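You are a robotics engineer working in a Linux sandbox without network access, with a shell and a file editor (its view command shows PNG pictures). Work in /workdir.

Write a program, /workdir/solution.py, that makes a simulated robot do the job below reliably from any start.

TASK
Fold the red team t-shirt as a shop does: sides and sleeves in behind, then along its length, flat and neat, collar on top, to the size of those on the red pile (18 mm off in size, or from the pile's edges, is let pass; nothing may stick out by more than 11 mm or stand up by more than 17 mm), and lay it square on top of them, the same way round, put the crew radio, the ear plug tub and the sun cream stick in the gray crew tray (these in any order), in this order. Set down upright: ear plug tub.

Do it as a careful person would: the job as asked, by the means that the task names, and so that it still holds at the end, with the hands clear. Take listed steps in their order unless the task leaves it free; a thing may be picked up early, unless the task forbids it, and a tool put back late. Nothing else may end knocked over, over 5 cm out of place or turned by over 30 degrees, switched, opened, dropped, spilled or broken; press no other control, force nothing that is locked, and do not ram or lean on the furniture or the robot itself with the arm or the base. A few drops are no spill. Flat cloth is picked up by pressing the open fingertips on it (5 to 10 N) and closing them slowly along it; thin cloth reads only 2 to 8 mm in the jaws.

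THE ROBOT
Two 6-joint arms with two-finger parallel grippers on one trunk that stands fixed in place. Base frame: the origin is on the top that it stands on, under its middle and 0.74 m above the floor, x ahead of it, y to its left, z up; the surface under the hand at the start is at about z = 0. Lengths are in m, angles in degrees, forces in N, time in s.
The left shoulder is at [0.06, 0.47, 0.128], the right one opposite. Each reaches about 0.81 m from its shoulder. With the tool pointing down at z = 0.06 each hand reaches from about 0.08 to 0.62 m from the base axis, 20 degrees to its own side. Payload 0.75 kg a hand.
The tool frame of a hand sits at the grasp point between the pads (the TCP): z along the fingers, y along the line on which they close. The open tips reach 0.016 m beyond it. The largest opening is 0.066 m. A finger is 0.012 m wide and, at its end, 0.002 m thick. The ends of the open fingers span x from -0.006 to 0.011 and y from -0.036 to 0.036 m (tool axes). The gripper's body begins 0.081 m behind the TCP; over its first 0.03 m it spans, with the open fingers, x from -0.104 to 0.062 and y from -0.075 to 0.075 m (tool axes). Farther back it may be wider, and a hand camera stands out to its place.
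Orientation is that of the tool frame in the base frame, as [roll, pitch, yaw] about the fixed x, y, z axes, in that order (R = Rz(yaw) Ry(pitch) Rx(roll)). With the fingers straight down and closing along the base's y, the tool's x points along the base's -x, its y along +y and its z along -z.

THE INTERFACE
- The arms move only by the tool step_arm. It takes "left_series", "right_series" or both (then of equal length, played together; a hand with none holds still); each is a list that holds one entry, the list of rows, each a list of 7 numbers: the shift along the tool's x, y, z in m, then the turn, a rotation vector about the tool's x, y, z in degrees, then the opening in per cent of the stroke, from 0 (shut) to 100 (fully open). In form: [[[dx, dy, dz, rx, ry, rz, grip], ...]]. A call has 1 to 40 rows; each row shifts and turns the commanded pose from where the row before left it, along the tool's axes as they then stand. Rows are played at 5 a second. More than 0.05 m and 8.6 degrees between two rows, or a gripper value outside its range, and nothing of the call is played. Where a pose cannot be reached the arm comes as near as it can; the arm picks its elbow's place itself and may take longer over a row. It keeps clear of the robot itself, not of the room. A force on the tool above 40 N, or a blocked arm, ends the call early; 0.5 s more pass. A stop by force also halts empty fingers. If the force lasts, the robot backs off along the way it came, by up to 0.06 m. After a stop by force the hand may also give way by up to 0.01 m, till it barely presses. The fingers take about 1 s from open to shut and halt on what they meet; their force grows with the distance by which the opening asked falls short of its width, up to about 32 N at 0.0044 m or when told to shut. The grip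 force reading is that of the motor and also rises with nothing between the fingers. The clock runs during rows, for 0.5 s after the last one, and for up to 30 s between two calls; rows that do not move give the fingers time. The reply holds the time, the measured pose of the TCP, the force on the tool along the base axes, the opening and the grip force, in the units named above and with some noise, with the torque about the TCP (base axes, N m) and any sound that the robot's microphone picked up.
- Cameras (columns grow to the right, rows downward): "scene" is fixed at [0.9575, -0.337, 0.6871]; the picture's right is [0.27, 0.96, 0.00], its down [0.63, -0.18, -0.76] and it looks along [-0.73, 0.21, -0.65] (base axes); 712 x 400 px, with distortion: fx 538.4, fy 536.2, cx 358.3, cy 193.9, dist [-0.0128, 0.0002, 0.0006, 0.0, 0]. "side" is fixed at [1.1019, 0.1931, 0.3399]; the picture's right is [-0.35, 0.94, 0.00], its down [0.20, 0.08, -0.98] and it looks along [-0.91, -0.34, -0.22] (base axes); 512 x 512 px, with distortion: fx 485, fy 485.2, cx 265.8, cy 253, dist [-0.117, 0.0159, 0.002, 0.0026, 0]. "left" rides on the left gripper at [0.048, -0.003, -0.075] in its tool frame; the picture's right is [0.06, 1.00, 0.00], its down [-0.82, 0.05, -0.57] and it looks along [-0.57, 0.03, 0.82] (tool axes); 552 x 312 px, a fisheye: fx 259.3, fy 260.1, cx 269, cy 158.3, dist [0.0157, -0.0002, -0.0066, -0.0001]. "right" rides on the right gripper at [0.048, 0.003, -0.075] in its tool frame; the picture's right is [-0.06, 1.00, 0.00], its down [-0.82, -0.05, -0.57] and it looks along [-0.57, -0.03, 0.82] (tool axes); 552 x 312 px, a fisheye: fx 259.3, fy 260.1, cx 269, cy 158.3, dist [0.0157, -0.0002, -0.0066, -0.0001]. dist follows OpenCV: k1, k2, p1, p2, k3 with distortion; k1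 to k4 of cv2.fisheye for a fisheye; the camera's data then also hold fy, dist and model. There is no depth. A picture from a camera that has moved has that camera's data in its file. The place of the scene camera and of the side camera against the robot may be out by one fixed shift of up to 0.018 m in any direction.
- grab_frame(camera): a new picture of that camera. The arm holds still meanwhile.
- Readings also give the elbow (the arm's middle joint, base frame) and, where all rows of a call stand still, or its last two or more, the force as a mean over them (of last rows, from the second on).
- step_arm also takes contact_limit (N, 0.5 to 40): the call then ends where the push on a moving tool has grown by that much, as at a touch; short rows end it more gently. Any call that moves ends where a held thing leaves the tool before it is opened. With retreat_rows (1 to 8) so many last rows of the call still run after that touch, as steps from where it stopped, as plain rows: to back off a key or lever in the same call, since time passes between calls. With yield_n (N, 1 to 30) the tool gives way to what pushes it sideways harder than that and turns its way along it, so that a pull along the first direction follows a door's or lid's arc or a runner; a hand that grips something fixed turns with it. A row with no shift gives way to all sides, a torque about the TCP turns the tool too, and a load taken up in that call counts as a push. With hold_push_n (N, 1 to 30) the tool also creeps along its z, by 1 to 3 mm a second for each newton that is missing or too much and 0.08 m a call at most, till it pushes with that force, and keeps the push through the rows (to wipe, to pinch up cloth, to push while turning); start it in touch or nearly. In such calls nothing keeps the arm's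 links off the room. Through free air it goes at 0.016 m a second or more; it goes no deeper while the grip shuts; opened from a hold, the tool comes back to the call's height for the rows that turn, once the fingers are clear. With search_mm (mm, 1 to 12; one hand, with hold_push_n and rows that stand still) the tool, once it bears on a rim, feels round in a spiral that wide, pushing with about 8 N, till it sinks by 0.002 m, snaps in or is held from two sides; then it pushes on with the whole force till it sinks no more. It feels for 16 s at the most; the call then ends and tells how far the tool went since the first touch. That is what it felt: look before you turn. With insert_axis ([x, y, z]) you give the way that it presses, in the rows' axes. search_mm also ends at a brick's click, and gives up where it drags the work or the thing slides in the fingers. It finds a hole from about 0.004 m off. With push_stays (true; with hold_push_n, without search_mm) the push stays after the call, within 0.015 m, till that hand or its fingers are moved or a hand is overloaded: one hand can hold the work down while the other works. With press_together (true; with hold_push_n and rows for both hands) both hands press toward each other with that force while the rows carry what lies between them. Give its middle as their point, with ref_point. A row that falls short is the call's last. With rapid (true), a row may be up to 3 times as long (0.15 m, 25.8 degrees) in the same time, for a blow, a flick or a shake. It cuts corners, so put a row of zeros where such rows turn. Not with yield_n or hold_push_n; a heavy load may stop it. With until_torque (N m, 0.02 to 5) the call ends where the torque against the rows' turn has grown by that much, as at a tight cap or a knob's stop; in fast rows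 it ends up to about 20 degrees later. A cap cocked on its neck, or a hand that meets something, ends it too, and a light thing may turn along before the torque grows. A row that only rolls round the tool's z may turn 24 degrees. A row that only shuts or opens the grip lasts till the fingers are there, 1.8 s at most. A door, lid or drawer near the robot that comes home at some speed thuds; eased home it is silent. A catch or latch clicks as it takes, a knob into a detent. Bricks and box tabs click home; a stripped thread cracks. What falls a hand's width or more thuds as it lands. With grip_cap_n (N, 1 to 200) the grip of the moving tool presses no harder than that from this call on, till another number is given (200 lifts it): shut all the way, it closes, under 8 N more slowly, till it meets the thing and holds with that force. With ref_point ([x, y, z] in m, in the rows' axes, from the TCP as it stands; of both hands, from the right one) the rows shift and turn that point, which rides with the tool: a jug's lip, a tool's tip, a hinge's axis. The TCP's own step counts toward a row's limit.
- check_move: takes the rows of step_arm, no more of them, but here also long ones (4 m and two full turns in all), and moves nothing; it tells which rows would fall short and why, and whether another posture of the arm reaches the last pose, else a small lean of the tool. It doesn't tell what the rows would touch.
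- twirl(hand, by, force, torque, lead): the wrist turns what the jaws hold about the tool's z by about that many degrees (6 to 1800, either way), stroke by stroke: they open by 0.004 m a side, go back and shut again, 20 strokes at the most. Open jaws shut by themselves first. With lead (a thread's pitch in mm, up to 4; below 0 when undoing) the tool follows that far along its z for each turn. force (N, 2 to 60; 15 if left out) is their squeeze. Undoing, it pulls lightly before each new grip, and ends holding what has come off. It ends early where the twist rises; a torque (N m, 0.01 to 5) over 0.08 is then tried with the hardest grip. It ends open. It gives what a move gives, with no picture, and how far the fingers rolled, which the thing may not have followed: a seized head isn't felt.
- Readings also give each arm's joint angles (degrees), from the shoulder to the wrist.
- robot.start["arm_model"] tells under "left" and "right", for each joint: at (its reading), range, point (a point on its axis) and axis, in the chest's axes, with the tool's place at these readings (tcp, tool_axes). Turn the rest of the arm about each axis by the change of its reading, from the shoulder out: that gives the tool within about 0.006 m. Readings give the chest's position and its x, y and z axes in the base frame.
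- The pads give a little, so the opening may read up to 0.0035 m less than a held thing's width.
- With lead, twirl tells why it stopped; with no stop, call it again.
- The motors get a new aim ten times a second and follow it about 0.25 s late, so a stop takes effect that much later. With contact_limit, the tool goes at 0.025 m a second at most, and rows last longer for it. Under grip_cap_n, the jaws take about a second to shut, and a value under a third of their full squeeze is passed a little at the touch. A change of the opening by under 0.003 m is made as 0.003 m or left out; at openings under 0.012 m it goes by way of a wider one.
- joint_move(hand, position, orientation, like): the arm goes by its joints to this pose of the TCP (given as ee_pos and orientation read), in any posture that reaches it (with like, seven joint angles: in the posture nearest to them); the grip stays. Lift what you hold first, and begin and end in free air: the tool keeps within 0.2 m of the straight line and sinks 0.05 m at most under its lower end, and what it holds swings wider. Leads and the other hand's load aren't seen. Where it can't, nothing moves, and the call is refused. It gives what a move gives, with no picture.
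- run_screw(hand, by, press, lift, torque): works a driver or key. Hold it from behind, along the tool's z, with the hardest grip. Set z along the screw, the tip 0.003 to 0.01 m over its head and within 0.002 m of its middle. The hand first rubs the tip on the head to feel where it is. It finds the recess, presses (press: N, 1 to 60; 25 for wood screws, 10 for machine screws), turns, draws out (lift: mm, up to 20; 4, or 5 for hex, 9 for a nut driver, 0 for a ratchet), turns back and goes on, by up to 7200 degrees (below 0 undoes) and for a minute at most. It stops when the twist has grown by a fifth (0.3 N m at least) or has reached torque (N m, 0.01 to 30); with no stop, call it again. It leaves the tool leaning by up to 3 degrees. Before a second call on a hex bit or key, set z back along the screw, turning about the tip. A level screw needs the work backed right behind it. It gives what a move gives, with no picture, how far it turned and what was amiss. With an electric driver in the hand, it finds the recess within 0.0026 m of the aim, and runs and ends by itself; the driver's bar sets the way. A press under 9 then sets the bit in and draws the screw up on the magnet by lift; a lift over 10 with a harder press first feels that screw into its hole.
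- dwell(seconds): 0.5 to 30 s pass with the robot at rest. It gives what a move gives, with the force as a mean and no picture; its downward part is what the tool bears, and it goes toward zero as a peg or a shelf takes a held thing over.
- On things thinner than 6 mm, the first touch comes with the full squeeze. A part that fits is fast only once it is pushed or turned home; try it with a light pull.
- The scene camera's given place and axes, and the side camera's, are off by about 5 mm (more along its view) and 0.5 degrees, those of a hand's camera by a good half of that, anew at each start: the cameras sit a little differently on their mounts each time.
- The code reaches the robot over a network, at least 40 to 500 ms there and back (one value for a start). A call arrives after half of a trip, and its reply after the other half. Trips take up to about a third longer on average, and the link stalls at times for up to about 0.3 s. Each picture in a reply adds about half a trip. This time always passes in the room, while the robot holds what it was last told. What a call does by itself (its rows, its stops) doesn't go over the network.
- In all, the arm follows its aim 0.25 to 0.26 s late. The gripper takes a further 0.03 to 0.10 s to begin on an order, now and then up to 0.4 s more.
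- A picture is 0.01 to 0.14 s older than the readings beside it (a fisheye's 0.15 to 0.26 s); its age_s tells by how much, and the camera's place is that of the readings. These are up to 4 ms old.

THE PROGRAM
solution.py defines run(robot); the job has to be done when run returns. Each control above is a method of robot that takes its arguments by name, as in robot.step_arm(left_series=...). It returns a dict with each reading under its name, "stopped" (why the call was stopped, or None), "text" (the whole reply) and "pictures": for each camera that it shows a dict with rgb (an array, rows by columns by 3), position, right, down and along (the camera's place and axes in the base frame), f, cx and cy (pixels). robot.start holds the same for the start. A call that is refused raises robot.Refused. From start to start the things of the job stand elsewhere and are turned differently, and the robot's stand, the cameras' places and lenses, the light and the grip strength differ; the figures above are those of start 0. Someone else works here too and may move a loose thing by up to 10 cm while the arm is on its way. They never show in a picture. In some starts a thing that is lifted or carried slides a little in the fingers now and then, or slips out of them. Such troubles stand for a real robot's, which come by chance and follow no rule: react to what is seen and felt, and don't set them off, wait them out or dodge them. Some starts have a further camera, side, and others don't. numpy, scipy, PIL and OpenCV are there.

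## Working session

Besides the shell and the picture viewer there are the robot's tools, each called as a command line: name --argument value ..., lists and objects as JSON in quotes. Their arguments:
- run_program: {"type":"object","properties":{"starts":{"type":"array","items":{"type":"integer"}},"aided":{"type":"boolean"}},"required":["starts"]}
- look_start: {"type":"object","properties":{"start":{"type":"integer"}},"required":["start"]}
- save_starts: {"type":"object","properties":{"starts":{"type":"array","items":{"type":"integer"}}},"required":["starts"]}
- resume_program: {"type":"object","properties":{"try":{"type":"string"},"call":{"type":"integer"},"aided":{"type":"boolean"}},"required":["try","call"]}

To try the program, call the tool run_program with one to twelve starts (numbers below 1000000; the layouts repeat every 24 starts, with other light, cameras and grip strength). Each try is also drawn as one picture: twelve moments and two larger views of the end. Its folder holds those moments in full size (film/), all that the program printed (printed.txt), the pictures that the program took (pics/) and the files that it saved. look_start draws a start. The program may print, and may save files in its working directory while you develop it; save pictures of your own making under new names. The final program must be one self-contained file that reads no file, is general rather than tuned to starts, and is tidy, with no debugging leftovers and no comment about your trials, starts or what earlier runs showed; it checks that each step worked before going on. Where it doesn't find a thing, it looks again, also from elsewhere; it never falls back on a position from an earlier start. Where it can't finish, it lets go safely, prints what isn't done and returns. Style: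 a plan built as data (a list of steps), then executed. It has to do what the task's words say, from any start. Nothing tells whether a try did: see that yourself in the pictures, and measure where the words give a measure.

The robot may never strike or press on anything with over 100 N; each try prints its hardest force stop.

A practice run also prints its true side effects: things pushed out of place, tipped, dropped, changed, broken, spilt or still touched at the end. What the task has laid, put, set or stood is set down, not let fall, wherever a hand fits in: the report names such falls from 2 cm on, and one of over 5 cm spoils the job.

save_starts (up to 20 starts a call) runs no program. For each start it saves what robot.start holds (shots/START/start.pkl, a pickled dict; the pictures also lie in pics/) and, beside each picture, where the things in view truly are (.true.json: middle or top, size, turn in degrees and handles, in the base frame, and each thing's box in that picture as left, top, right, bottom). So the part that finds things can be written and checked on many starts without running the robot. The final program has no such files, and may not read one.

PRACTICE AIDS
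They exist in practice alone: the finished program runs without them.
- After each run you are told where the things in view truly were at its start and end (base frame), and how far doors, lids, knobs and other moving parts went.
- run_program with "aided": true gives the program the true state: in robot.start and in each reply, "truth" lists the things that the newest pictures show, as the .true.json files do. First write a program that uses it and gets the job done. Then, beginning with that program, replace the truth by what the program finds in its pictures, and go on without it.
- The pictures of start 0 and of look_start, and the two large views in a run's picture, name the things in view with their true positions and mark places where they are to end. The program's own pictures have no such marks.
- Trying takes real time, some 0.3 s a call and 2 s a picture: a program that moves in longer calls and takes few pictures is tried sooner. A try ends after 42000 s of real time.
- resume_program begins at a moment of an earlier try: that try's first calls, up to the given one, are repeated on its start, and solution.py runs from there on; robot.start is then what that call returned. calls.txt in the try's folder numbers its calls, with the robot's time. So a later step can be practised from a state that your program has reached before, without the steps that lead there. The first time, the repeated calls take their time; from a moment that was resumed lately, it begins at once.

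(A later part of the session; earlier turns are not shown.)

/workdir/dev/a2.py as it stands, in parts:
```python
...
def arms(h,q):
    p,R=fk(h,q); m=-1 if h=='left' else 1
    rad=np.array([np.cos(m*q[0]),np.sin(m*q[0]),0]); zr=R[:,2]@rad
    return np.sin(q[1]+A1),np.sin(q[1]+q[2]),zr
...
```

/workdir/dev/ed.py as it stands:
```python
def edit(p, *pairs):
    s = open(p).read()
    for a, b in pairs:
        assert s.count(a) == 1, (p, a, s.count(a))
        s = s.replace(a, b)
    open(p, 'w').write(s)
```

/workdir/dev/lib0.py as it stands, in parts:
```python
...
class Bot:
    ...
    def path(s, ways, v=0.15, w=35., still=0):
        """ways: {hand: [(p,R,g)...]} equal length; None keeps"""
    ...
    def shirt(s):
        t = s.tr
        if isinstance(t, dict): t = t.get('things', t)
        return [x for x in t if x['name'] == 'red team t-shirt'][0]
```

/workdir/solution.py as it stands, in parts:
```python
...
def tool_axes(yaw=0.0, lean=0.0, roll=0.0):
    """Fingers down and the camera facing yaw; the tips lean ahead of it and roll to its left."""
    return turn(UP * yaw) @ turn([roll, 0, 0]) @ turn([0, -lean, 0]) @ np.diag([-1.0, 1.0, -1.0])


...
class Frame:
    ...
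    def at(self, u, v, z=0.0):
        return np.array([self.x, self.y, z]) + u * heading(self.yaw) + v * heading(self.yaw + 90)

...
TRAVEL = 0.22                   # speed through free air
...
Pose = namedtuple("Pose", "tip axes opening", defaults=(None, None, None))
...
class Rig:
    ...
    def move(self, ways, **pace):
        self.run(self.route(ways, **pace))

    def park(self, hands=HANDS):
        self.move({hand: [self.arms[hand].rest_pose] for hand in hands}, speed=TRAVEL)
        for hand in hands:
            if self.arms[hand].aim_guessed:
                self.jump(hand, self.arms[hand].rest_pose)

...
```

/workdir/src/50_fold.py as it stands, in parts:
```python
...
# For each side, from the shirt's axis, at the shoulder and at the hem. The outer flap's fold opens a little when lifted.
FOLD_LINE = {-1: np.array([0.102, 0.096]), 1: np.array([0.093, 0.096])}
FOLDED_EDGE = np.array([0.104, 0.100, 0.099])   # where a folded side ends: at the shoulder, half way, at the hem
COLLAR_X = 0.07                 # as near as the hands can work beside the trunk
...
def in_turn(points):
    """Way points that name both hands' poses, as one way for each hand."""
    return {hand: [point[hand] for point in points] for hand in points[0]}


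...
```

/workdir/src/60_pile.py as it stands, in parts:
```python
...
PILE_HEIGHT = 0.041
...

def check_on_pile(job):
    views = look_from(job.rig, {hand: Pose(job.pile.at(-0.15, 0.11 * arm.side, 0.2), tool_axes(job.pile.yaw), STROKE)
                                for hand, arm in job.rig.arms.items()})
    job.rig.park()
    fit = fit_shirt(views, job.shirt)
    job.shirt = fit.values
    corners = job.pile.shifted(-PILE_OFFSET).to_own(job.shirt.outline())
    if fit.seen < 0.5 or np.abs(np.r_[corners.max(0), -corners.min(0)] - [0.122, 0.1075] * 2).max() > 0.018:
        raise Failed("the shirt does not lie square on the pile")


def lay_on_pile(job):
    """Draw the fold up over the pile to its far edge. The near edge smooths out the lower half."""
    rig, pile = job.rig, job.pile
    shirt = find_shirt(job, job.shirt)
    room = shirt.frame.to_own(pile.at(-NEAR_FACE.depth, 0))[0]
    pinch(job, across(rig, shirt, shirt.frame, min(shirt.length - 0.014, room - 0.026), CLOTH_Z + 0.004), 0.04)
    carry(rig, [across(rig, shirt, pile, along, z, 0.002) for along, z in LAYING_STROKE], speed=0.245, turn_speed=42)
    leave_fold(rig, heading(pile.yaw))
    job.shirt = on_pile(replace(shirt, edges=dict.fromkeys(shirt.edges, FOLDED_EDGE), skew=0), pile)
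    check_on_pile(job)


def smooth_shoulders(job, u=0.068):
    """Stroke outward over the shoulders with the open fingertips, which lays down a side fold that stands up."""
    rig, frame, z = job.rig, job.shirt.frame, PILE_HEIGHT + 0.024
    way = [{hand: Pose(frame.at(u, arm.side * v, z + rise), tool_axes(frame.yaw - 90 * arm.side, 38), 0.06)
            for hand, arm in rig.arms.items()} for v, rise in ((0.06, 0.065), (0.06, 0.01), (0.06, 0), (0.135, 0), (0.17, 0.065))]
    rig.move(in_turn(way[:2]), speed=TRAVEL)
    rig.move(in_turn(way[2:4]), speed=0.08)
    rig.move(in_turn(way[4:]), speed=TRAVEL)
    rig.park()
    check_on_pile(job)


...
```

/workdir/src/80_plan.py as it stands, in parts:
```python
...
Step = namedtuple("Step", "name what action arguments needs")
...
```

```bash
cd /workdir && cat src/70_tray.py src/80_plan.py src/90_run.py; cat dev/runner.py dev/b.sh
```

```text
# ---------------------------------------------------------------- the things for the tray

# A way in which a thing can rest: the corners of its coloured body and of its white cap, if it has one.
# What is not round from above has its length along u. grip_z is that of the fingertips over its foot.
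Shape = namedtuple("Shape", "solids round grip_z")
# The slot is its place in the tray, whose u points away from the robot.
Thing = namedtuple("Thing", "name colour width force slot shapes")
Place = namedtuple("Place", "frame shape")


def rounded_box(half_length, half_width, corner):
    return np.array([(u * (half_length - corner * a), v * (half_width - corner * b))
                     for u, v in ((1, 1), (1, -1), (-1, -1), (-1, 1)) for a, b in ((1, 0), (0, 1))[::u * v]])


def solid(corners, low, high):
    return np.array([(*corner[:2], z) for corner in corners for z in (low, high)])


def capped_cylinder(radius, cap_radius, cap_z, height, grip_z):
    """Its shapes, upright and lying."""
    circle = np.array([heading(angle) for angle in range(0, 360, 15)])
    solids = [solid(radius * circle, 0, cap_z), solid(cap_radius * circle, cap_z, height)]
    return [Shape(solids, True, grip_z), Shape([s[:, ::-1] + [-height / 2, 0, cap_radius] for s in solids], False, 0.005)]


STICK = Thing("sun cream stick", ORANGE, 0.035, 12, (-0.045, -0.048), capped_cylinder(0.017, 0.018, 0.054, 0.07, 0.022))
TUB = Thing("ear plug tub", BLUE, 0.041, 12, (0.042, -0.044), capped_cylinder(0.0197, 0.021, 0.029, 0.045, 0.012))
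RADIO = Thing("crew radio", YELLOW, 0.052, 25, (0, 0.032), [Shape([solid(rounded_box(0.045, 0.026, 0.006), 0.002, 0.027)], False, 0.005)])
THINGS = (STICK, TUB, RADIO)
TRAY_OUTLINE = prism(rounded_box(0.089, 0.089, 0.008), 0.026, 0.03)
TRAY_HEIGHT, TRAY_FLOOR, TRAY_INSIDE = 0.03, 0.004, 0.087
TRAY_LOOKS = [(0.26, -0.35, 0.28, 0, -10), (0.40, -0.30, 0.26, 0, 0), (0.30, -0.15, 0.28, 0, -10),
              (0.32, -0.50, 0.28, 0, -10), (0.44, -0.48, 0.24, 80, 0), (0.16, -0.30, 0.26, 0, -10)]


def solids_at(place):
    return [np.c_[place.frame.to_table(points[:, :2]), points[:, 2]] for points in place.shape.solids]


def top_of(place):
    return max(points[:, 2].max() for points in place.shape.solids)


def silhouette(view, place):
    """How much of each pixel a thing's coloured body would cover."""
    canvas = np.zeros(2 * np.array(view.rgb.shape[:2]), np.uint8)
    for points, shade in sorted(zip(solids_at(place), (255, 0)), key=lambda s: -np.linalg.norm(s[0].mean(0) - view.place()[0])):
        cv2.fillConvexPoly(canvas, cv2.convexHull(np.round(32 * view.pixels(points) + 8).astype(np.int32)), shade, shift=4)
    return cv2.resize(canvas, view.rgb.shape[1::-1], interpolation=cv2.INTER_AREA) / np.float32(255)


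def fit_silhouette(view, patch, shape, yaw):
    """The place at which the shape covers a patch of the picture best, and how well, 1 at best."""
    open_to_view = patch | (view.hsv[..., 2] > 0.2)

    def middle(image):
        return view.on_level(view.rays(ndimage.center_of_mass(image)[::-1]), shape.solids[0][:, 2].mean())[0]

    spot = target = middle(patch)
    for _ in range(3):
        drawn = silhouette(view, Place(Frame(*spot, yaw), shape))
        if drawn.any():
            spot = spot + 0.8 * (target - middle(drawn))

    def place(x):
        return Place(Frame(*(spot + x[:2] / 200), yaw + (0 if shape.round else 15 * x[2])), shape)

    def misfit(x):
        drawn = silhouette(view, place(x))
        return -drawn[patch].sum() / (patch.sum() + drawn[open_to_view].sum() - drawn[patch].sum())

    best = optimize.minimize(misfit, np.zeros(3), method="Nelder-Mead",
                             options={"initial_simplex": np.eye(4, 3), "xatol": 0.05, "fatol": 0.003})
    return place(best.x), -best.fun


def spot_thing(view, thing):
    """Where and how the thing rests in this view, or None."""
    labels, count = ndimage.label(view.mask(thing.colour))
    patches = []
    for patch in (labels == label for label in range(1, count + 1)):
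        points = view.on_level(view.rays(np.argwhere(patch)[:, ::-1]), 0.02)
        if len(points) > 50 and np.ptp(points, axis=0).max() < 0.15 and np.linalg.norm(points.mean(0) - [0.3, -0.3]) < 0.45:
            patches.append(patch)
    fits = []
    for shape in thing.shapes:
        yaws = [0] if shape.round else range(0, 180 * len(shape.solids), 60)
        fits += [fit_silhouette(view, patch, shape, yaw) for patch in patches for yaw in yaws]
        if any(match > 0.8 for _, match in fits):
            break
    return max((fit for fit in fits if fit[1] > 0.6), key=lambda fit: fit[1], default=[None])[0]


def spot_tray(view, before):
    """The tray's frame in this view, or None. A part of it is enough if that is where it was before."""
    rough, score = match_outline([view], GRAY, TRAY_OUTLINE, range(-45, 45, 5))
    fit = fit_place([view], GRAY, TRAY_OUTLINE, rough)
    if before and fit.seen > 0.35 and off_by(fit.values, before, 0.005, 0.005, 3) < 1:
        return before
    return fit.values if score > 0.3 and fit.seen > 0.52 else None


def survey(job, sought):
    """Look from one place after another till the tray and the sought thing have been seen."""
    before, job.tray, job.places[sought.name] = job.tray, None, None
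    for x, y, z, yaw, lean in TRAY_LOOKS:
        view, = look_from(job.rig, {"right": Pose(np.array([x, y, z]), tool_axes(yaw, lean), STROKE)})
        job.tray = job.tray or spot_tray(view, before)
        for thing in THINGS:
            job.places[thing.name] = spot_thing(view, thing) or job.places.get(thing.name)
        if job.tray and job.places[sought.name]:
            return job.places[sought.name]
    raise Failed(f"the {sought.name if job.tray else 'tray'} is not to be seen")


def in_tray(job, place):
    return np.abs(job.tray.to_own(np.vstack(solids_at(place)))).max() < TRAY_INSIDE


def obstacles(job, thing):
    """Points round the tray and round each of the other things, with their heights."""
    others = [job.places[other.name] for other in THINGS if other is not thing and job.places.get(other.name)]
    return [(points_along(placed(TRAY_OUTLINE, job.tray)[:, :2]), TRAY_HEIGHT)] + [
        (points_along(cv2.convexHull(np.vstack(solids_at(place))[:, :2].astype(np.float32))[:, 0], 30), top_of(place) + TRAY_FLOOR)
        for place in others]


def gap(points, others):
    return np.linalg.norm(points[:, None, :2] - others[:, :2], axis=-1).min()


def hand_yaw(job, thing, place):
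    """The yaw at which the open fingers have most room round the thing, and the hand reaches it well."""
    arm, frame = job.rig.arms["right"], place.frame
    if not place.shape.round:
        return (frame.yaw + 70) % 180 - 70

    def merit(yaw):
        fingers = Frame(frame.x, frame.y, yaw).to_table([(0, 0.036), (0, -0.036), (0, 0.052), (0, -0.052)])
        room = min(0.022, *(gap(fingers, points) for points, _ in obstacles(job, thing)))
        return room - arm.lean_to_reach(frame.at(0, 0, 0.04), yaw) / 3000 - abs(yaw - 15) / 3e4
    return max(range(-60, 91, 10), key=merit)


def holds(rig, thing):
    return -0.007 < rig.width("right") - thing.width < 0.005


def take(job, thing):
    """Grip the thing, once a last look from close by has it where it was.

    Gives the hand's pose as it would be with the thing on the bare table, or None.
    """
    rig, arm, place = job.rig, job.rig.arms["right"], job.places[thing.name]
    for _ in range(4):
        yaw = hand_yaw(job, thing, place)
        lean = arm.lean_to_reach(place.frame.at(0, 0, 0.04), yaw)
        above = Pose(place.frame.at(0, 0, max(top_of(place) + 0.03, 0.09)) - 0.035 * heading(yaw), tool_axes(yaw, lean), STROKE)
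        rig.move({"right": [above._replace(tip=above.tip + 0.03 * UP)]}, speed=TRAVEL)
        expected, place = place, spot_thing(*look_from(rig, {"right": above}), thing)
        if not place:
            return None
        job.places[thing.name] = place
        if np.linalg.norm(place.frame.at(0, 0) - expected.frame.at(0, 0)) < 0.015 and place.shape is expected.shape:
            break
    yaw = yaw if place.shape.round else hand_yaw(job, thing, place)
    floor = TRAY_FLOOR if in_tray(job, place) else 0
    axes = tool_axes(yaw, lean)
    grip = Pose(place.frame.at(0, 0, floor + place.shape.grip_z) + (0.002 + 0.012 * np.tan(np.radians(lean))) * heading(yaw), axes, STROKE)
    rig.move({"right": [grip._replace(tip=grip.tip + (top_of(place) + 0.015 - place.shape.grip_z) * UP), grip]}, speed=0.07, rest=1)
    rig.run({"right": [grip._replace(opening=0)] * 3}, grip_cap_n=thing.force)
    return grip._replace(tip=grip.tip - floor * UP, opening=0) if holds(rig, thing) else None


def set_down(job, thing, grip):
    """Carry the thing just high enough to its slot, and set it on the tray's floor."""
    rig, place = job.rig, job.places[thing.name]
    slot = job.tray.shifted(*thing.slot)
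    rotation = turn(UP * (hand_yaw(job, thing, place._replace(frame=slot)) - np.degrees(np.arctan2(-grip.axes[0, 1], grip.axes[1, 1]))))
    goal = Pose(slot.at(0, 0, TRAY_FLOOR) + rotation @ (grip.tip - place.frame.at(0, 0)), rotation @ grip.axes, 0)
    way = np.linspace(place.frame.at(0, 0), slot.at(0, 0), 20)
    lift = 0.016 + max([TRAY_HEIGHT] + [height for points, height in obstacles(job, thing) if gap(way, points) < thing.width / 2 + 0.014])
    rig.move({"right": [grip._replace(tip=grip.tip + lift * UP)]}, speed=0.08)
    rig.move({"right": [goal._replace(tip=goal.tip + (lift - TRAY_FLOOR) * UP)]}, speed=0.12, rest=1)
    if holds(rig, thing):
        rig.move({"right": [goal._replace(tip=goal.tip - 0.002 * UP)]}, speed=0.05, rest=2)


def raise_hand(rig, hand):
    """Open the fingers just enough and go straight up."""
    arm = rig.arms[hand]
    rig.move({hand: [Pose(None, None, max(arm.pose.opening, min(rig.width(hand) + 0.018, STROKE)))]}, rest=2)
    rig.move({hand: [Pose(np.array([*arm.pose.tip[:2], max(arm.pose.tip[2], 0.12)]))]}, speed=0.12)


def put_in_tray(job, thing):
    rig = job.rig
    for _ in range(6):
        if in_tray(job, survey(job, thing)):
            return
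        try:
            grip = take(job, thing)
            if grip:
                set_down(job, thing, grip)
            raise_hand(rig, "right")
        except Failed as trouble:
            print(f"{thing.name}: {trouble}; trying again")
            raise_hand(rig, "right")
            rig.jump("right", rig.arms["right"].rest_pose)
    raise Failed(f"the {thing.name} does not stay in the fingers or in the tray")


def check_tray(job):
    for thing in THINGS:
        put_in_tray(job, thing)


# ---------------------------------------------------------------- the plan

@dataclass
class Job:
    """The robot and what has been seen of the things."""
    rig: Rig
    shirt: Shirt = None
    pile: Frame = None
    pile_home: Frame = None
    push_lift: float = 0.0          # of the fingertips, after they have caught on the table
    tray: Frame = None
    places: dict = field(default_factory=dict)


Step = namedtuple("Step", "name what action arguments needs")

PLAN = [
    Step("shirt", "find the open shirt", find_open_shirt, (), None),
    Step("pile", "find the pile", note_pile, (), "shirt"),
    Step("right", "fold the right side and sleeve in behind", fold_side, (-1,), "pile"),
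    Step("left", "fold the left side and sleeve in behind", fold_side, (1,), "right"),
    Step("length", "fold the shirt along its length", fold_length, (), "left"),
    Step("fetch", "bring the pile within reach of both hands", fetch_pile, (), "length"),
    Step("lay", "lay the shirt square on the pile", lay_on_pile, (), "fetch"),
    Step("smooth", "smooth the shirt's shoulders", smooth_shoulders, (), "lay"),
    Step("return", "push the pile back to its place", return_pile, (), "length"),
    Step("stick", "put the sun cream stick in the tray", put_in_tray, (STICK,), "shirt"),
    Step("tub", "stand the ear plug tub in the tray", put_in_tray, (TUB,), "shirt"),
    Step("radio", "put the crew radio in the tray", put_in_tray, (RADIO,), "shirt"),
    Step("tray", "see that all three are in the tray", check_tray, (), "shirt"),
]


def let_go(rig):
    """Lower what the hands hold, open them and bring them clear."""
    for hand, arm in rig.arms.items():
        try:
            if arm.pose.opening == 0 and rig.width(hand) >= CLOTH_IN_JAWS:
                rig.play(rig.route({hand: [Pose(arm.pose.tip * [1, 1, 0] + 0.01 * UP)]}, speed=0.05), contact_limit=12)
            raise_hand(rig, hand)
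            rig.jump(hand, arm.rest_pose)
        except (Failed, rig.robot.Refused) as trouble:
            print(f"The {hand} hand could not be brought clear: {trouble}")


def perform(job, step, tries=3):
    try:
        step.action(job, *step.arguments)
    except Moved:
        if tries == 1:
            raise
        perform(job, step, tries - 1)


def run(robot):
    job, done = Job(Rig(robot)), {None}
    for step in PLAN:
        if step.needs not in done:
            print(f"Not done: {step.what}")
            continue
        try:
            perform(job, step)
            done.add(step.name)
        except (Failed, robot.Refused) as trouble:
            print(f"Not done: {step.what} ({trouble})")
            let_go(job.rig)

# ======================= dev runner =======================
import pickle, json, time, sys
from numpy import array
np.set_printoptions(linewidth=200, suppress=True, precision=4)
T0 = time.time(); VIEWS = []; CK = None; ONLY = None; STOP = None; SNAP = True; VERBOSE = True; SIDES = ('length', 'lay')
LOG = open('log.txt', 'w')
def P(*a):
    print(*a, file=LOG, flush=True)
    if str(a[0]).startswith(('Not done', '== end', '   STOP', '   REFUSED')): print(*a, flush=True)
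def mm(x): return np.round(np.asarray(x, float) * 1e3).astype(int).tolist()
def fr(f): return f'({f.x*1e3:.0f},{f.y*1e3:.0f},{f.yaw:.1f})' if f else 'None'
def sh(s): return f'{fr(s.frame)} len {s.length*1e3:.0f} skew {s.skew*1e3:.0f} ' + ' '.join(f'{k}:{mm(v)}' for k, v in s.edges.items())
class Counted:
    def __init__(s, robot, n=0): s._r = robot; s.n = n; s.start = robot.start; s.Refused = robot.Refused; s.truth = robot.start.get('truth'); s.merged = {}
    def __getattr__(s, name):
        f = getattr(s._r, name)
        def g(*a, **k):
            s.n += 1
            try: r = f(*a, **k)
            except s._r.Refused as e: P('   REFUSED', name, e); raise
            if r.get('truth'):
                s.truth = r['truth']
                if r.get('pictures'): s.merged.update({(t['name'], 'folded' in t['name'] and t['centre'][2] > 0.02): t for t in r['truth'] if 'centre' in t})
            if r.get('stopped') or 'out of reach' in r['text']: P('   STOP', s.n, name, r.get('stopped'), '|', r['text'][:300].replace('\n', ' '))
            if r.get('sound') or r.get('heard'): P('   SOUND', s.n, r.get('sound') or r.get('heard'))
            return r
        return g
def say(rig, tag, hands=HANDS):
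    L = rig.reply
    P(f"   {tag} #{rig.robot.n} t={L['time_s']:.1f} " + ' | '.join(f"{h[0]} {mm(rig.where(h).tip)} e{mm(rig.where(h).tip-rig.arms[h].pose.tip)} F{np.round(L[h+'_ft_force']).astype(int).tolist()} w{L[h+'_width']*1e3:.1f}" for h in hands))
def _wrap():
    g = globals()
    pp0 = g['push_pile']
    def pp(job, face, push, longest):
        P(f'   PUSH way {face.way} len {min(longest, push.length)*1e3:.0f}/{push.length*1e3:.0f} bend {push.first:.1f} {push.last:.1f} slant {push.slant:.1f} from {fr(job.pile)}'); pp0(job, face, push, longest); P('      -> pile', fr(job.pile))
    g['push_pile'] = pp
    look0, play0, fs0, fp0, st0, mo0 = Rig.look, Rig.play, g['fit_shirt'], g['fit_place'], g['spot_thing'], g['match_outline']
    def look(rig, camera):
        v = look0(rig, camera); p, A = v.place(); c = dict(v.picture); c['position'] = p; c['right'], c['down'], c['along'] = A.T; c['name'] = camera; c['truth'] = rig.robot.truth; c['call'] = rig.robot.n
        VIEWS.append(c); return v
    def play(rig, rows, **o):
        r = play0(rig, rows, **o)
        if VERBOSE and min(p[-1].tip[2] for p in rows.values()) < 0.075 or any(rig.arms[h].pose.opening == 0 for h in rows): say(rig, sys._getframe(3).f_code.co_name[:10] if sys._getframe(2).f_code.co_name == 'move' else sys._getframe(1).f_code.co_name[:10], list(rows))
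        return r
    def fs(views, guess):
        f = fs0(views, guess); P(f'   shirt guess {sh(guess)}\n   shirt fit   {sh(f.values)} misfit {f.misfit:.1f} seen {f.seen:.2f} [view {len(VIEWS)-1}]'); return f
    def fp(views, colour, outline, guess):
        f = fp0(views, colour, outline, guess); P(f"   {'pile' if colour is RED else 'tray'} guess {fr(guess)} fit {fr(f.values)} misfit {f.misfit:.1f} seen {f.seen:.2f} [view {len(VIEWS)-1}]"); return f
    def st(view, thing):
        r = st0(view, thing); P(f"   spot {thing.name} {fr(r.frame) + ('' if r.shape is thing.shapes[0] else ' LYING') if r else None} [view {len(VIEWS)-1}]"); return r
    def mo(*a, **k):
        r = mo0(*a, **k); P(f'   match {fr(r[0])} {r[1]:.2f}'); return r
    Rig.look, Rig.play, g['fit_shirt'], g['fit_place'], g['spot_thing'], g['match_outline'] = look, play, fs, fp, st, mo
def snap(rig, cams=('scene', 'side')):
    for c in cams:
        if c in rig.robot.start['pictures'] or c == 'scene':
            try: rig.look(c)
            except rig.robot.Refused: pass
def save(job, name, done):
    rig = job.rig
    with np.printoptions(precision=17, suppress=False):
        d = dict(call=rig.robot.n, done=sorted(x for x in done if x), scene=rig.scene_errors.tolist(), job={k: repr(getattr(job, k)) for k in ('shirt', 'pile', 'pile_home')})
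    for h, a in rig.arms.items():
        d[h] = dict(errors=a.errors.tolist(), aim=[x.tolist() for x in a.aim], pose=[a.pose.tip.tolist(), a.pose.axes.tolist(), float(a.pose.opening)], trend=a.trend.tolist())
    json.dump(d, open(f'ck_{name}.json', 'w'))
def load(job, d):
    rig = job.rig; rig.scene_errors = np.array(d['scene'])
    for h, a in rig.arms.items():
        e = d[h]; a.errors = np.array(e['errors']); a.aim = tuple(np.array(x) for x in e['aim']); a.pose = Pose(np.array(e['pose'][0]), np.array(e['pose'][1]), e['pose'][2]); a.trend = np.array(e['trend']); a.aim_guessed = False
    for k, v in d['job'].items(): setattr(job, k, eval(v))
def truths(rig):
    for t in rig.robot.merged.values():
        if t['name'] == 'red team t-shirt': P('   TRUE shirt corners', [mm(p) for p in t['corners']], 'own', [mm(p) for p in t['own_corners']], 'neck', mm(t['neck']), 'top', t['top_z'])
        elif any(k in t['name'] for k in ('folded', 'pile', 'tray', 'radio', 'tub', 'stick')) and 'centre' in t: P('   TRUE', t['name'], mm(t['centre']), t.get('yaw'), t.get('tilt', ''))
def run(robot):
    _wrap()
    job, done = Job(Rig(Counted(robot, CK['call'] if CK else 0))), {None}
    if CK: load(job, CK); done |= set(CK['done'])
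    for step in PLAN:
        if step.name in done or (ONLY and step.name not in ONLY): continue
        if step.needs not in done and not ONLY: P('Not done:', step.what); continue
        P(f"== {step.name} t={job.rig.reply['time_s']:.0f} real={time.time()-T0:.0f} call={job.rig.robot.n}"); VIEWS.clear(); ok = True
        try:
            perform(job, step); done.add(step.name)
        except (Failed, robot.Refused) as trouble:
            P(f'Not done: {step.what} ({trouble})'); ok = False; snap(job.rig); let_go(job.rig)
        finally:
            if step.name in SIDES and job.shirt: sides(job)
            if SNAP and step.name not in ('shirt', 'pile', 'stick', 'tub', 'radio'): snap(job.rig); truths(job.rig)
            pickle.dump(VIEWS, open(step.name + '.pkl', 'wb')); save(job, step.name, done)
        if step.name == 'shirt' and ok: P('   open shirt', sh(job.shirt))
        if step.name == STOP or (not ok and STOP): break
    P(f"== end t={job.rig.reply['time_s']:.0f} real={time.time()-T0:.0f} call={job.rig.robot.n}")
def sides(job, near=True):
    """low views of the shirt from both sides and from the collar end"""
    rig, s = job.rig, job.shirt; f = s.frame; z = s.level + 0.035
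    mid = min(s.length, 0.3) / 2
    try:
        look_from(rig, {h: Pose(f.at(mid, a.side * 0.22, z + 0.12), tool_axes(f.yaw - 90 * a.side, 0), STROKE) for h, a in rig.arms.items()})
        look_from(rig, {h: Pose(f.at(mid, a.side * 0.19, z + 0.03), tool_axes(f.yaw - 90 * a.side, 25), STROKE) for h, a in rig.arms.items()})
        rig.move({h: [Pose(f.at(mid, a.side * 0.22, z + 0.14))] for h, a in rig.arms.items()}, speed=TRAVEL)
        rig.park()
        if s.level:
            look_from(rig, {'left': Pose(f.at(-0.10, 0, z + 0.1), tool_axes(f.yaw, 0), STROKE)})
            look_from(rig, {'left': Pose(f.at(-0.09, 0, z + 0.03), tool_axes(f.yaw, 22), STROKE)})
            rig.move({'left': [Pose(f.at(-0.09, 0, z + 0.15))]}, speed=TRAVEL); rig.park(['left'])
    except Failed as e: P('   sides failed', e)
#!/bin/bash
# b.sh 'settings' [checkpoint.json] [extra.py]
cd /workdir
cat src/[0-9]*.py dev/runner.py > solution.py
if [ -n "$2" ]; then echo "CK = json.loads(r'''$(cat $2)''')" >> solution.py; python3 -c "import json;print('resume at call',json.load(open('$2'))['call'])"; fi
echo "$1" >> solution.py
if [ -n "$3" ]; then cat $3 >> solution.py; fi
python3 -m py_compile solution.py; date
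```

```bash
cd /workdir && cp -r src src_old7 && cat > /tmp/e.py <<'EOF'
import sys; sys.path.insert(0,'dev')
from ed import edit
edit('src/50_fold.py',
 ("FOLD_LINE = {-1: np.array([0.102, 0.096]), 1: np.array([0.093, 0.096])}", "FOLD_LINE = {-1: np.array([0.099, 0.0935]), 1: np.array([0.091, 0.0935])}"),
 ("FOLDED_EDGE = np.array([0.104, 0.100, 0.099])   # where", "FOLDED_EDGE = np.array([0.101, 0.0975, 0.0965])     # where"))
edit('src/60_pile.py',
 ('''def check_on_pile(job):
''','''def check_on_pile(job, tolerance):
    """Look down on both sides of the shirt; its edges have to be this near to the pile's."""
'''),
 ("- [0.122, 0.1075] * 2).max() > 0.018:", "- [0.122, 0.1075] * 2).max() > tolerance:"),
 ('''skew=0), pile)
    check_on_pile(job)''','''skew=0), pile)
    check_on_pile(job, 0.035)'''),
 ('''def smooth_shoulders(job, u=0.068):
    """Stroke outward over the shoulders with the open fingertips, which lays down a side fold that stands up."""
    rig, frame, z = job.rig, job.shirt.frame, PILE_HEIGHT + 0.024
    way = [{hand: Pose(frame.at(u, arm.side * v, z + rise), tool_axes(frame.yaw - 90 * arm.side, 38), 0.06)
            for hand, arm in rig.arms.items()} for v, rise in ((0.06, 0.065), (0.06, 0.01), (0.06, 0), (0.135, 0), (0.17, 0.065))]
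    rig.move(in_turn(way[:2]), speed=TRAVEL)
    rig.move(in_turn(way[2:4]), speed=0.08)
    rig.move(in_turn(way[4:]), speed=TRAVEL)
    rig.park()
    check_on_pile(job)
''','''def smooth_shirt(job):
    """Stroke outward over both ends with the open fingertips, which lays down side folds that stand up."""
    rig, frame, z = job.rig, job.shirt.frame, PILE_HEIGHT + 0.024
    for u in (0.068, 0.19):
        way = [{hand: Pose(frame.at(u, arm.side * v, z + rise), tool_axes(frame.yaw - 90 * arm.side, 38), 0.06)
                for hand, arm in rig.arms.items()} for v, rise in ((0.06, 0.065), (0.06, 0.01), (0.06, 0), (0.135, 0), (0.17, 0.065))]
        rig.move(in_turn(way[:2]), speed=TRAVEL)
        rig.move(in_turn(way[2:4]), speed=0.08)
        rig.move(in_turn(way[4:]), speed=TRAVEL)
    rig.park()
    check_on_pile(job, 0.018)
'''))
edit('src/80_plan.py', ('Step("smooth", "smooth the shirt\'s shoulders", smooth_shoulders, (), "lay")', 'Step("smooth", "smooth the shirt flat and square on the pile", smooth_shirt, (), "lay")'))
EOF
python3 /tmp/e.py && cat dev/x_sm2.py && cat dev/fl.py && cat src/[0-9]*.py > solution.py && python3 -m py_compile solution.py && wc solution.py; ls runs | tail -5; ls runs/076_start1* -d
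```

```text
PLAN.insert(8, Step("smooth2", "smooth far", smooth_shoulders, (0.19,), "smooth"))
_chk = check_on_pile
def check_on_pile(job):
    try: _chk(job)
    except Failed as e: P('   CHECK FAILED', e)
# fl.py [-s step] run... : outermost edge (mm) in the near/mid/far third on each side, in the TRUE slab frame; picture in view/a.png
import sys; sys.path.insert(0,'/workdir/dev')
from tl import *
from sl import parse,own,I
from scipy import ndimage
args=sys.argv[1:]; steps=['lay']
if args[0]=='-s': steps=args[1].split(','); args=args[2:]
ims=[]; rows=[]
for a in args:
    for d in sorted(glob.glob(f'/workdir/runs/{a}*')):
      o=info(d); nm=d.split('/')[-1].replace('_start','/'); L=open(d+'/log.txt').read(); k=re.search(r'VARIANT (\d+)',L); k=k[1] if k else '-'; T=parse(d); s=f'V{k} {nm}'; col=[]
      for step in steps:
        try: v=[c for c in pickle.load(open(f'{d}/{step}.pkl','rb')) if c['name'] in ('left','right')][-2:]; p=o.get(step) or o['lay']; t=T[step]; t['N']
        except Exception: col.append(np.zeros((320,320,3),np.uint8)); continue
        E=[]; half=[]
        for c,side in zip(v,(1,-1)):
            im=top(c,*p,0.058,box=False).astype(float); red=(im[...,2]>1.25*im[...,1])&(im[...,2]>45); red=ndimage.binary_opening(red,iterations=1)
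            red=red[:,:160] if side>0 else red[:,:159:-1]
            e=np.where(red.any(1),160-red.argmax(1),0); E.append([e[200:285].max(),e[120:200].max(),e[38:120].max()])
            im=top(c,*p,0.058,txt=f'V{k} {nm} {step}'); half.append(im[:,:160] if side>0 else im[:,160:])
        col.append(np.hstack(half)); fr=t.get('up',T['lay'].get('up')); C=own(fr,t['C'])
        s+=f" | L{I(E[0])} R{I(E[1])} w{max(E[0])+max(E[1])} n{I(own(fr,t['N']))} f{I(np.sort(C[:,0])[2:])} t{I(t['top']*1e3)}"
        if step=='lay':
            try: s+=f" slide {I(own(T['fetch']['up'],t['up'][0])[0])} g{t['H'][-1][2]}/{t['H'][-1][3]}"
            except Exception: pass
      rows.append((s.replace(', ',','),np.vstack(col)))
rows.sort(key=lambda r:r[0]); print('\n'.join(r[0] for r in rows)); ims=[r[1] for r in rows]
while len(ims)%6: ims.append(np.zeros_like(ims[0]))
cv2.imwrite('/workdir/view/a.png',np.vstack([np.hstack(ims[i:i+6]) for i in range(0,len(ims),6)]))
 1359  8118 66912 solution.py
076_start183
076_start184
076_start185
076_start186
076_start187
runs/076_start168
runs/076_start171
runs/076_start178
runs/076_start179
runs/076_start180
runs/076_start181
runs/076_start182
runs/076_start183
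runs/076_start184
runs/076_start185
runs/076_start186
runs/076_start187
```

```bash
cd /workdir && d=$(ls -d runs/076_* | head -1); ls $d; ls $d/pics | head; cat $d/pics/$(ls $d/pics | grep json | sed -n 8p); echo; head -20 $d/calls.txt; cat dev/dry.py | head -80
```

```text
calls.txt
ck_fetch.json
ck_lay.json
ck_left.json
ck_length.json
ck_pile.json
ck_right.json
ck_shirt.json
ck_smooth.json
fetch.pkl
film
film.png
lay.pkl
left.pkl
length.pkl
log.txt
pics
pile.pkl
printed.txt
right.pkl
shirt.pkl
smooth.pkl
solution.py
000_left.json
000_left.png
000_right.json
000_right.png
000_scene.json
000_scene.png
000_side.json
000_side.png
003_scene.json
003_scene.png
{"position": [0.1457, 0.2383, 0.3195], "right": [-0.0605, 0.9981, 0.0171], "down": [0.9378, 0.0509, 0.3433], "along": [0.3418, 0.0368, -0.939], "f": 259.3, "cx": 269.0, "cy": 158.3, "fy": 260.1, "dist": [0.0157, -0.0002, -0.0066, -0.0001], "model": "fisheye", "age_s": 0.212}
1 1.4 s joint_move
2 2.6 s joint_move
3 2.7 s grab_frame
4 4.7 s step_arm
5 4.8 s grab_frame
6 6.4 s step_arm
7 8.3 s step_arm
8 8.4 s grab_frame
9 10.0 s step_arm
10 12.0 s step_arm
11 12.0 s grab_frame
12 14.2 s step_arm
13 14.3 s grab_frame
14 16.3 s step_arm
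15 16.4 s grab_frame
16 18.8 s step_arm
17 18.8 s grab_frame
18 21.4 s step_arm
19 21.5 s grab_frame
20 23.3 s step_arm
import glob, json, sys, os
exec(''.join(open(f).read() for f in sorted(glob.glob('/workdir/src/[0-9]*.py'))))
np.set_printoptions(linewidth=200, suppress=True, precision=3)
LIM = np.array([(-175, 175), (-104, 70), (2, 178), (-175, 175), (-105, 126), (-175, 175)])
def layout(s):
    T = sum((json.load(open(f))['things'] for f in glob.glob(f'/workdir/shots/{s}/pics/*.true.json')), [])
    sh = [t for t in T if t['name'] == 'red team t-shirt'][0]; p = max((t for t in T if 'folded' in t['name']), key=lambda t: t['centre'][2], default={'centre': {0: (.33,.53), 3: (.40,.48), 7: (.45,.5), 9: (.37,.53), 11: (.4,.5), 14: (.35,.42), 21: (.36,.52)}.get(s), 'yaw': {0: 117, 9: 72}.get(s, 95)})
    return Frame(sh['own_corners'][0][0] - SHIRT_LENGTH, sh['centre'][1], 0), Frame(*p['centre'][:2], p['yaw'] - 90), T
class Dry(Rig):
    def __init__(s):
        s.arms = {n: Arm(n) for n in HANDS}; s.log = []
        for a in s.arms.values(): a.pose = a.rest_pose; a.aim_guessed = False
    def where(s, h): p = s.arms[h].pose; return p._replace(tip=p.tip)
    def width(s, h): return 0.006
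    def jump(s, h, p): s.arms[h].pose = p
    def look(s, c): return None
    def play(s, rows, **o):
        for h, poses in rows.items():
            a = s.arms[h]
            for p in poses:
                r = a.within_reach(p); q = a.joints_for(r); s.log.append((h, q, np.linalg.norm(turn_of(r.axes.T @ p.axes)), r)); a.pose = r
def find_shirt(job, expected): job.shirt = expected; return expected
def find_pile(job):
    global PUSHES; look_over(job.rig, job.pile); PUSHES.append(f'({job.pile.x:.2f},{job.pile.y:.2f},{job.pile.yaw:.0f})'); return job.pile
PUSHES = []
def feel_table(rig): return dict.fromkeys(HANDS, 0.004)
def check_unmoved(job, views): pass
def fit_shirt(views, guess): return Fit(guess, 0.5, 1)
if __name__ == '__main__':
  for s in (list(map(int, sys.argv[1:])) or range(24)):
    F, Pl, T = layout(s); job = Job(Dry(), Shirt(F), Pl, Pl); out = []
    for step in PLAN:
        if step.name in ('shirt', 'pile', 'stick', 'tub', 'radio', 'tray'): continue
        job.rig.log = []
        try: step.action(job, *step.arguments)
        except Failed as e: out.append(f'{step.name} FAILED {e}'); break
        for h in HANDS:
            L = [l for l in job.rig.log if l[0] == h]
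            if not L: continue
            Q = np.array([l[1] for l in L]); m = np.minimum(Q - LIM[:, 0], LIM[:, 1] - Q).min(0); tilt = max(l[2] for l in L); jumpq = np.abs(np.diff(Q, axis=0)).max() if len(Q) > 1 else 0
            base = min(np.hypot(*(l[3].tip - .1 * l[3].axes[:, 2] - job.rig.arms[h].shoulder)[:2]) + 10 * max(0, l[3].tip[2] - .07) for l in L)
            if base < .185: out.append(f'{step.name}/{h[0]} base {base:.3f}')
            if m.min() < 2 or tilt > 30 or jumpq > 25: out.append(f'{step.name}/{h[0]} q{m.argmin()+1}:{m.min():.0f} tilt {tilt:.0f} dq {jumpq:.0f}')
        if step.name in ('length',): out.append(f'pkg({job.shirt.frame.x:.3f},{job.shirt.frame.y:.3f})')
        if step.name in ('fetch', 'return'): out.append('\n    ' + step.name + ''.join(PUSHES)); PUSHES.clear()
    print(s, f'x0 {F.x:.3f} y {F.y:.2f} pile({Pl.x:.3f},{Pl.y:.3f},{Pl.yaw:.0f})', '; '.join(out), flush=True)
```

```bash
cd /workdir && python3 dev/dry.py 0 5 9 2>&1 | cut -c1-260; cmp <(cat src/[0-9]*.py) solution.py && echo same
```

```text
0 x0 0.077 y 0.10 pile(0.330,0.530,27) pkg(0.087,0.045); 
    fetch(0.33,0.53,27)(0.39,0.43,25)(0.43,0.32,7)(0.48,0.32,4)(0.48,0.20,2)(0.48,0.08,1)(0.47,0.05,0); 
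    return(0.45,0.18,5)(0.44,0.20,5)(0.40,0.38,16)(0.33,0.53,27)
5 x0 0.077 y 0.05 pile(0.386,0.475,4) pkg(0.087,0.045); 
    fetch(0.39,0.47,4)(0.41,0.36,9)(0.42,0.31,4)(0.48,0.31,4)(0.48,0.19,2)(0.48,0.07,0)(0.47,0.05,0); 
    return(0.45,0.18,5)(0.44,0.20,5)(0.40,0.39,6)(0.39,0.48,4)
9 x0 0.127 y 0.10 pile(0.370,0.530,-18) pkg(0.080,0.045); 
    fetch(0.37,0.53,-18)(0.36,0.41,1)(0.38,0.30,5)(0.47,0.31,4)(0.47,0.19,2)(0.47,0.07,0)(0.47,0.05,0); 
    return(0.44,0.18,5)(0.44,0.19,5)(0.43,0.21,6)(0.38,0.39,0)(0.37,0.53,-17)
same
```

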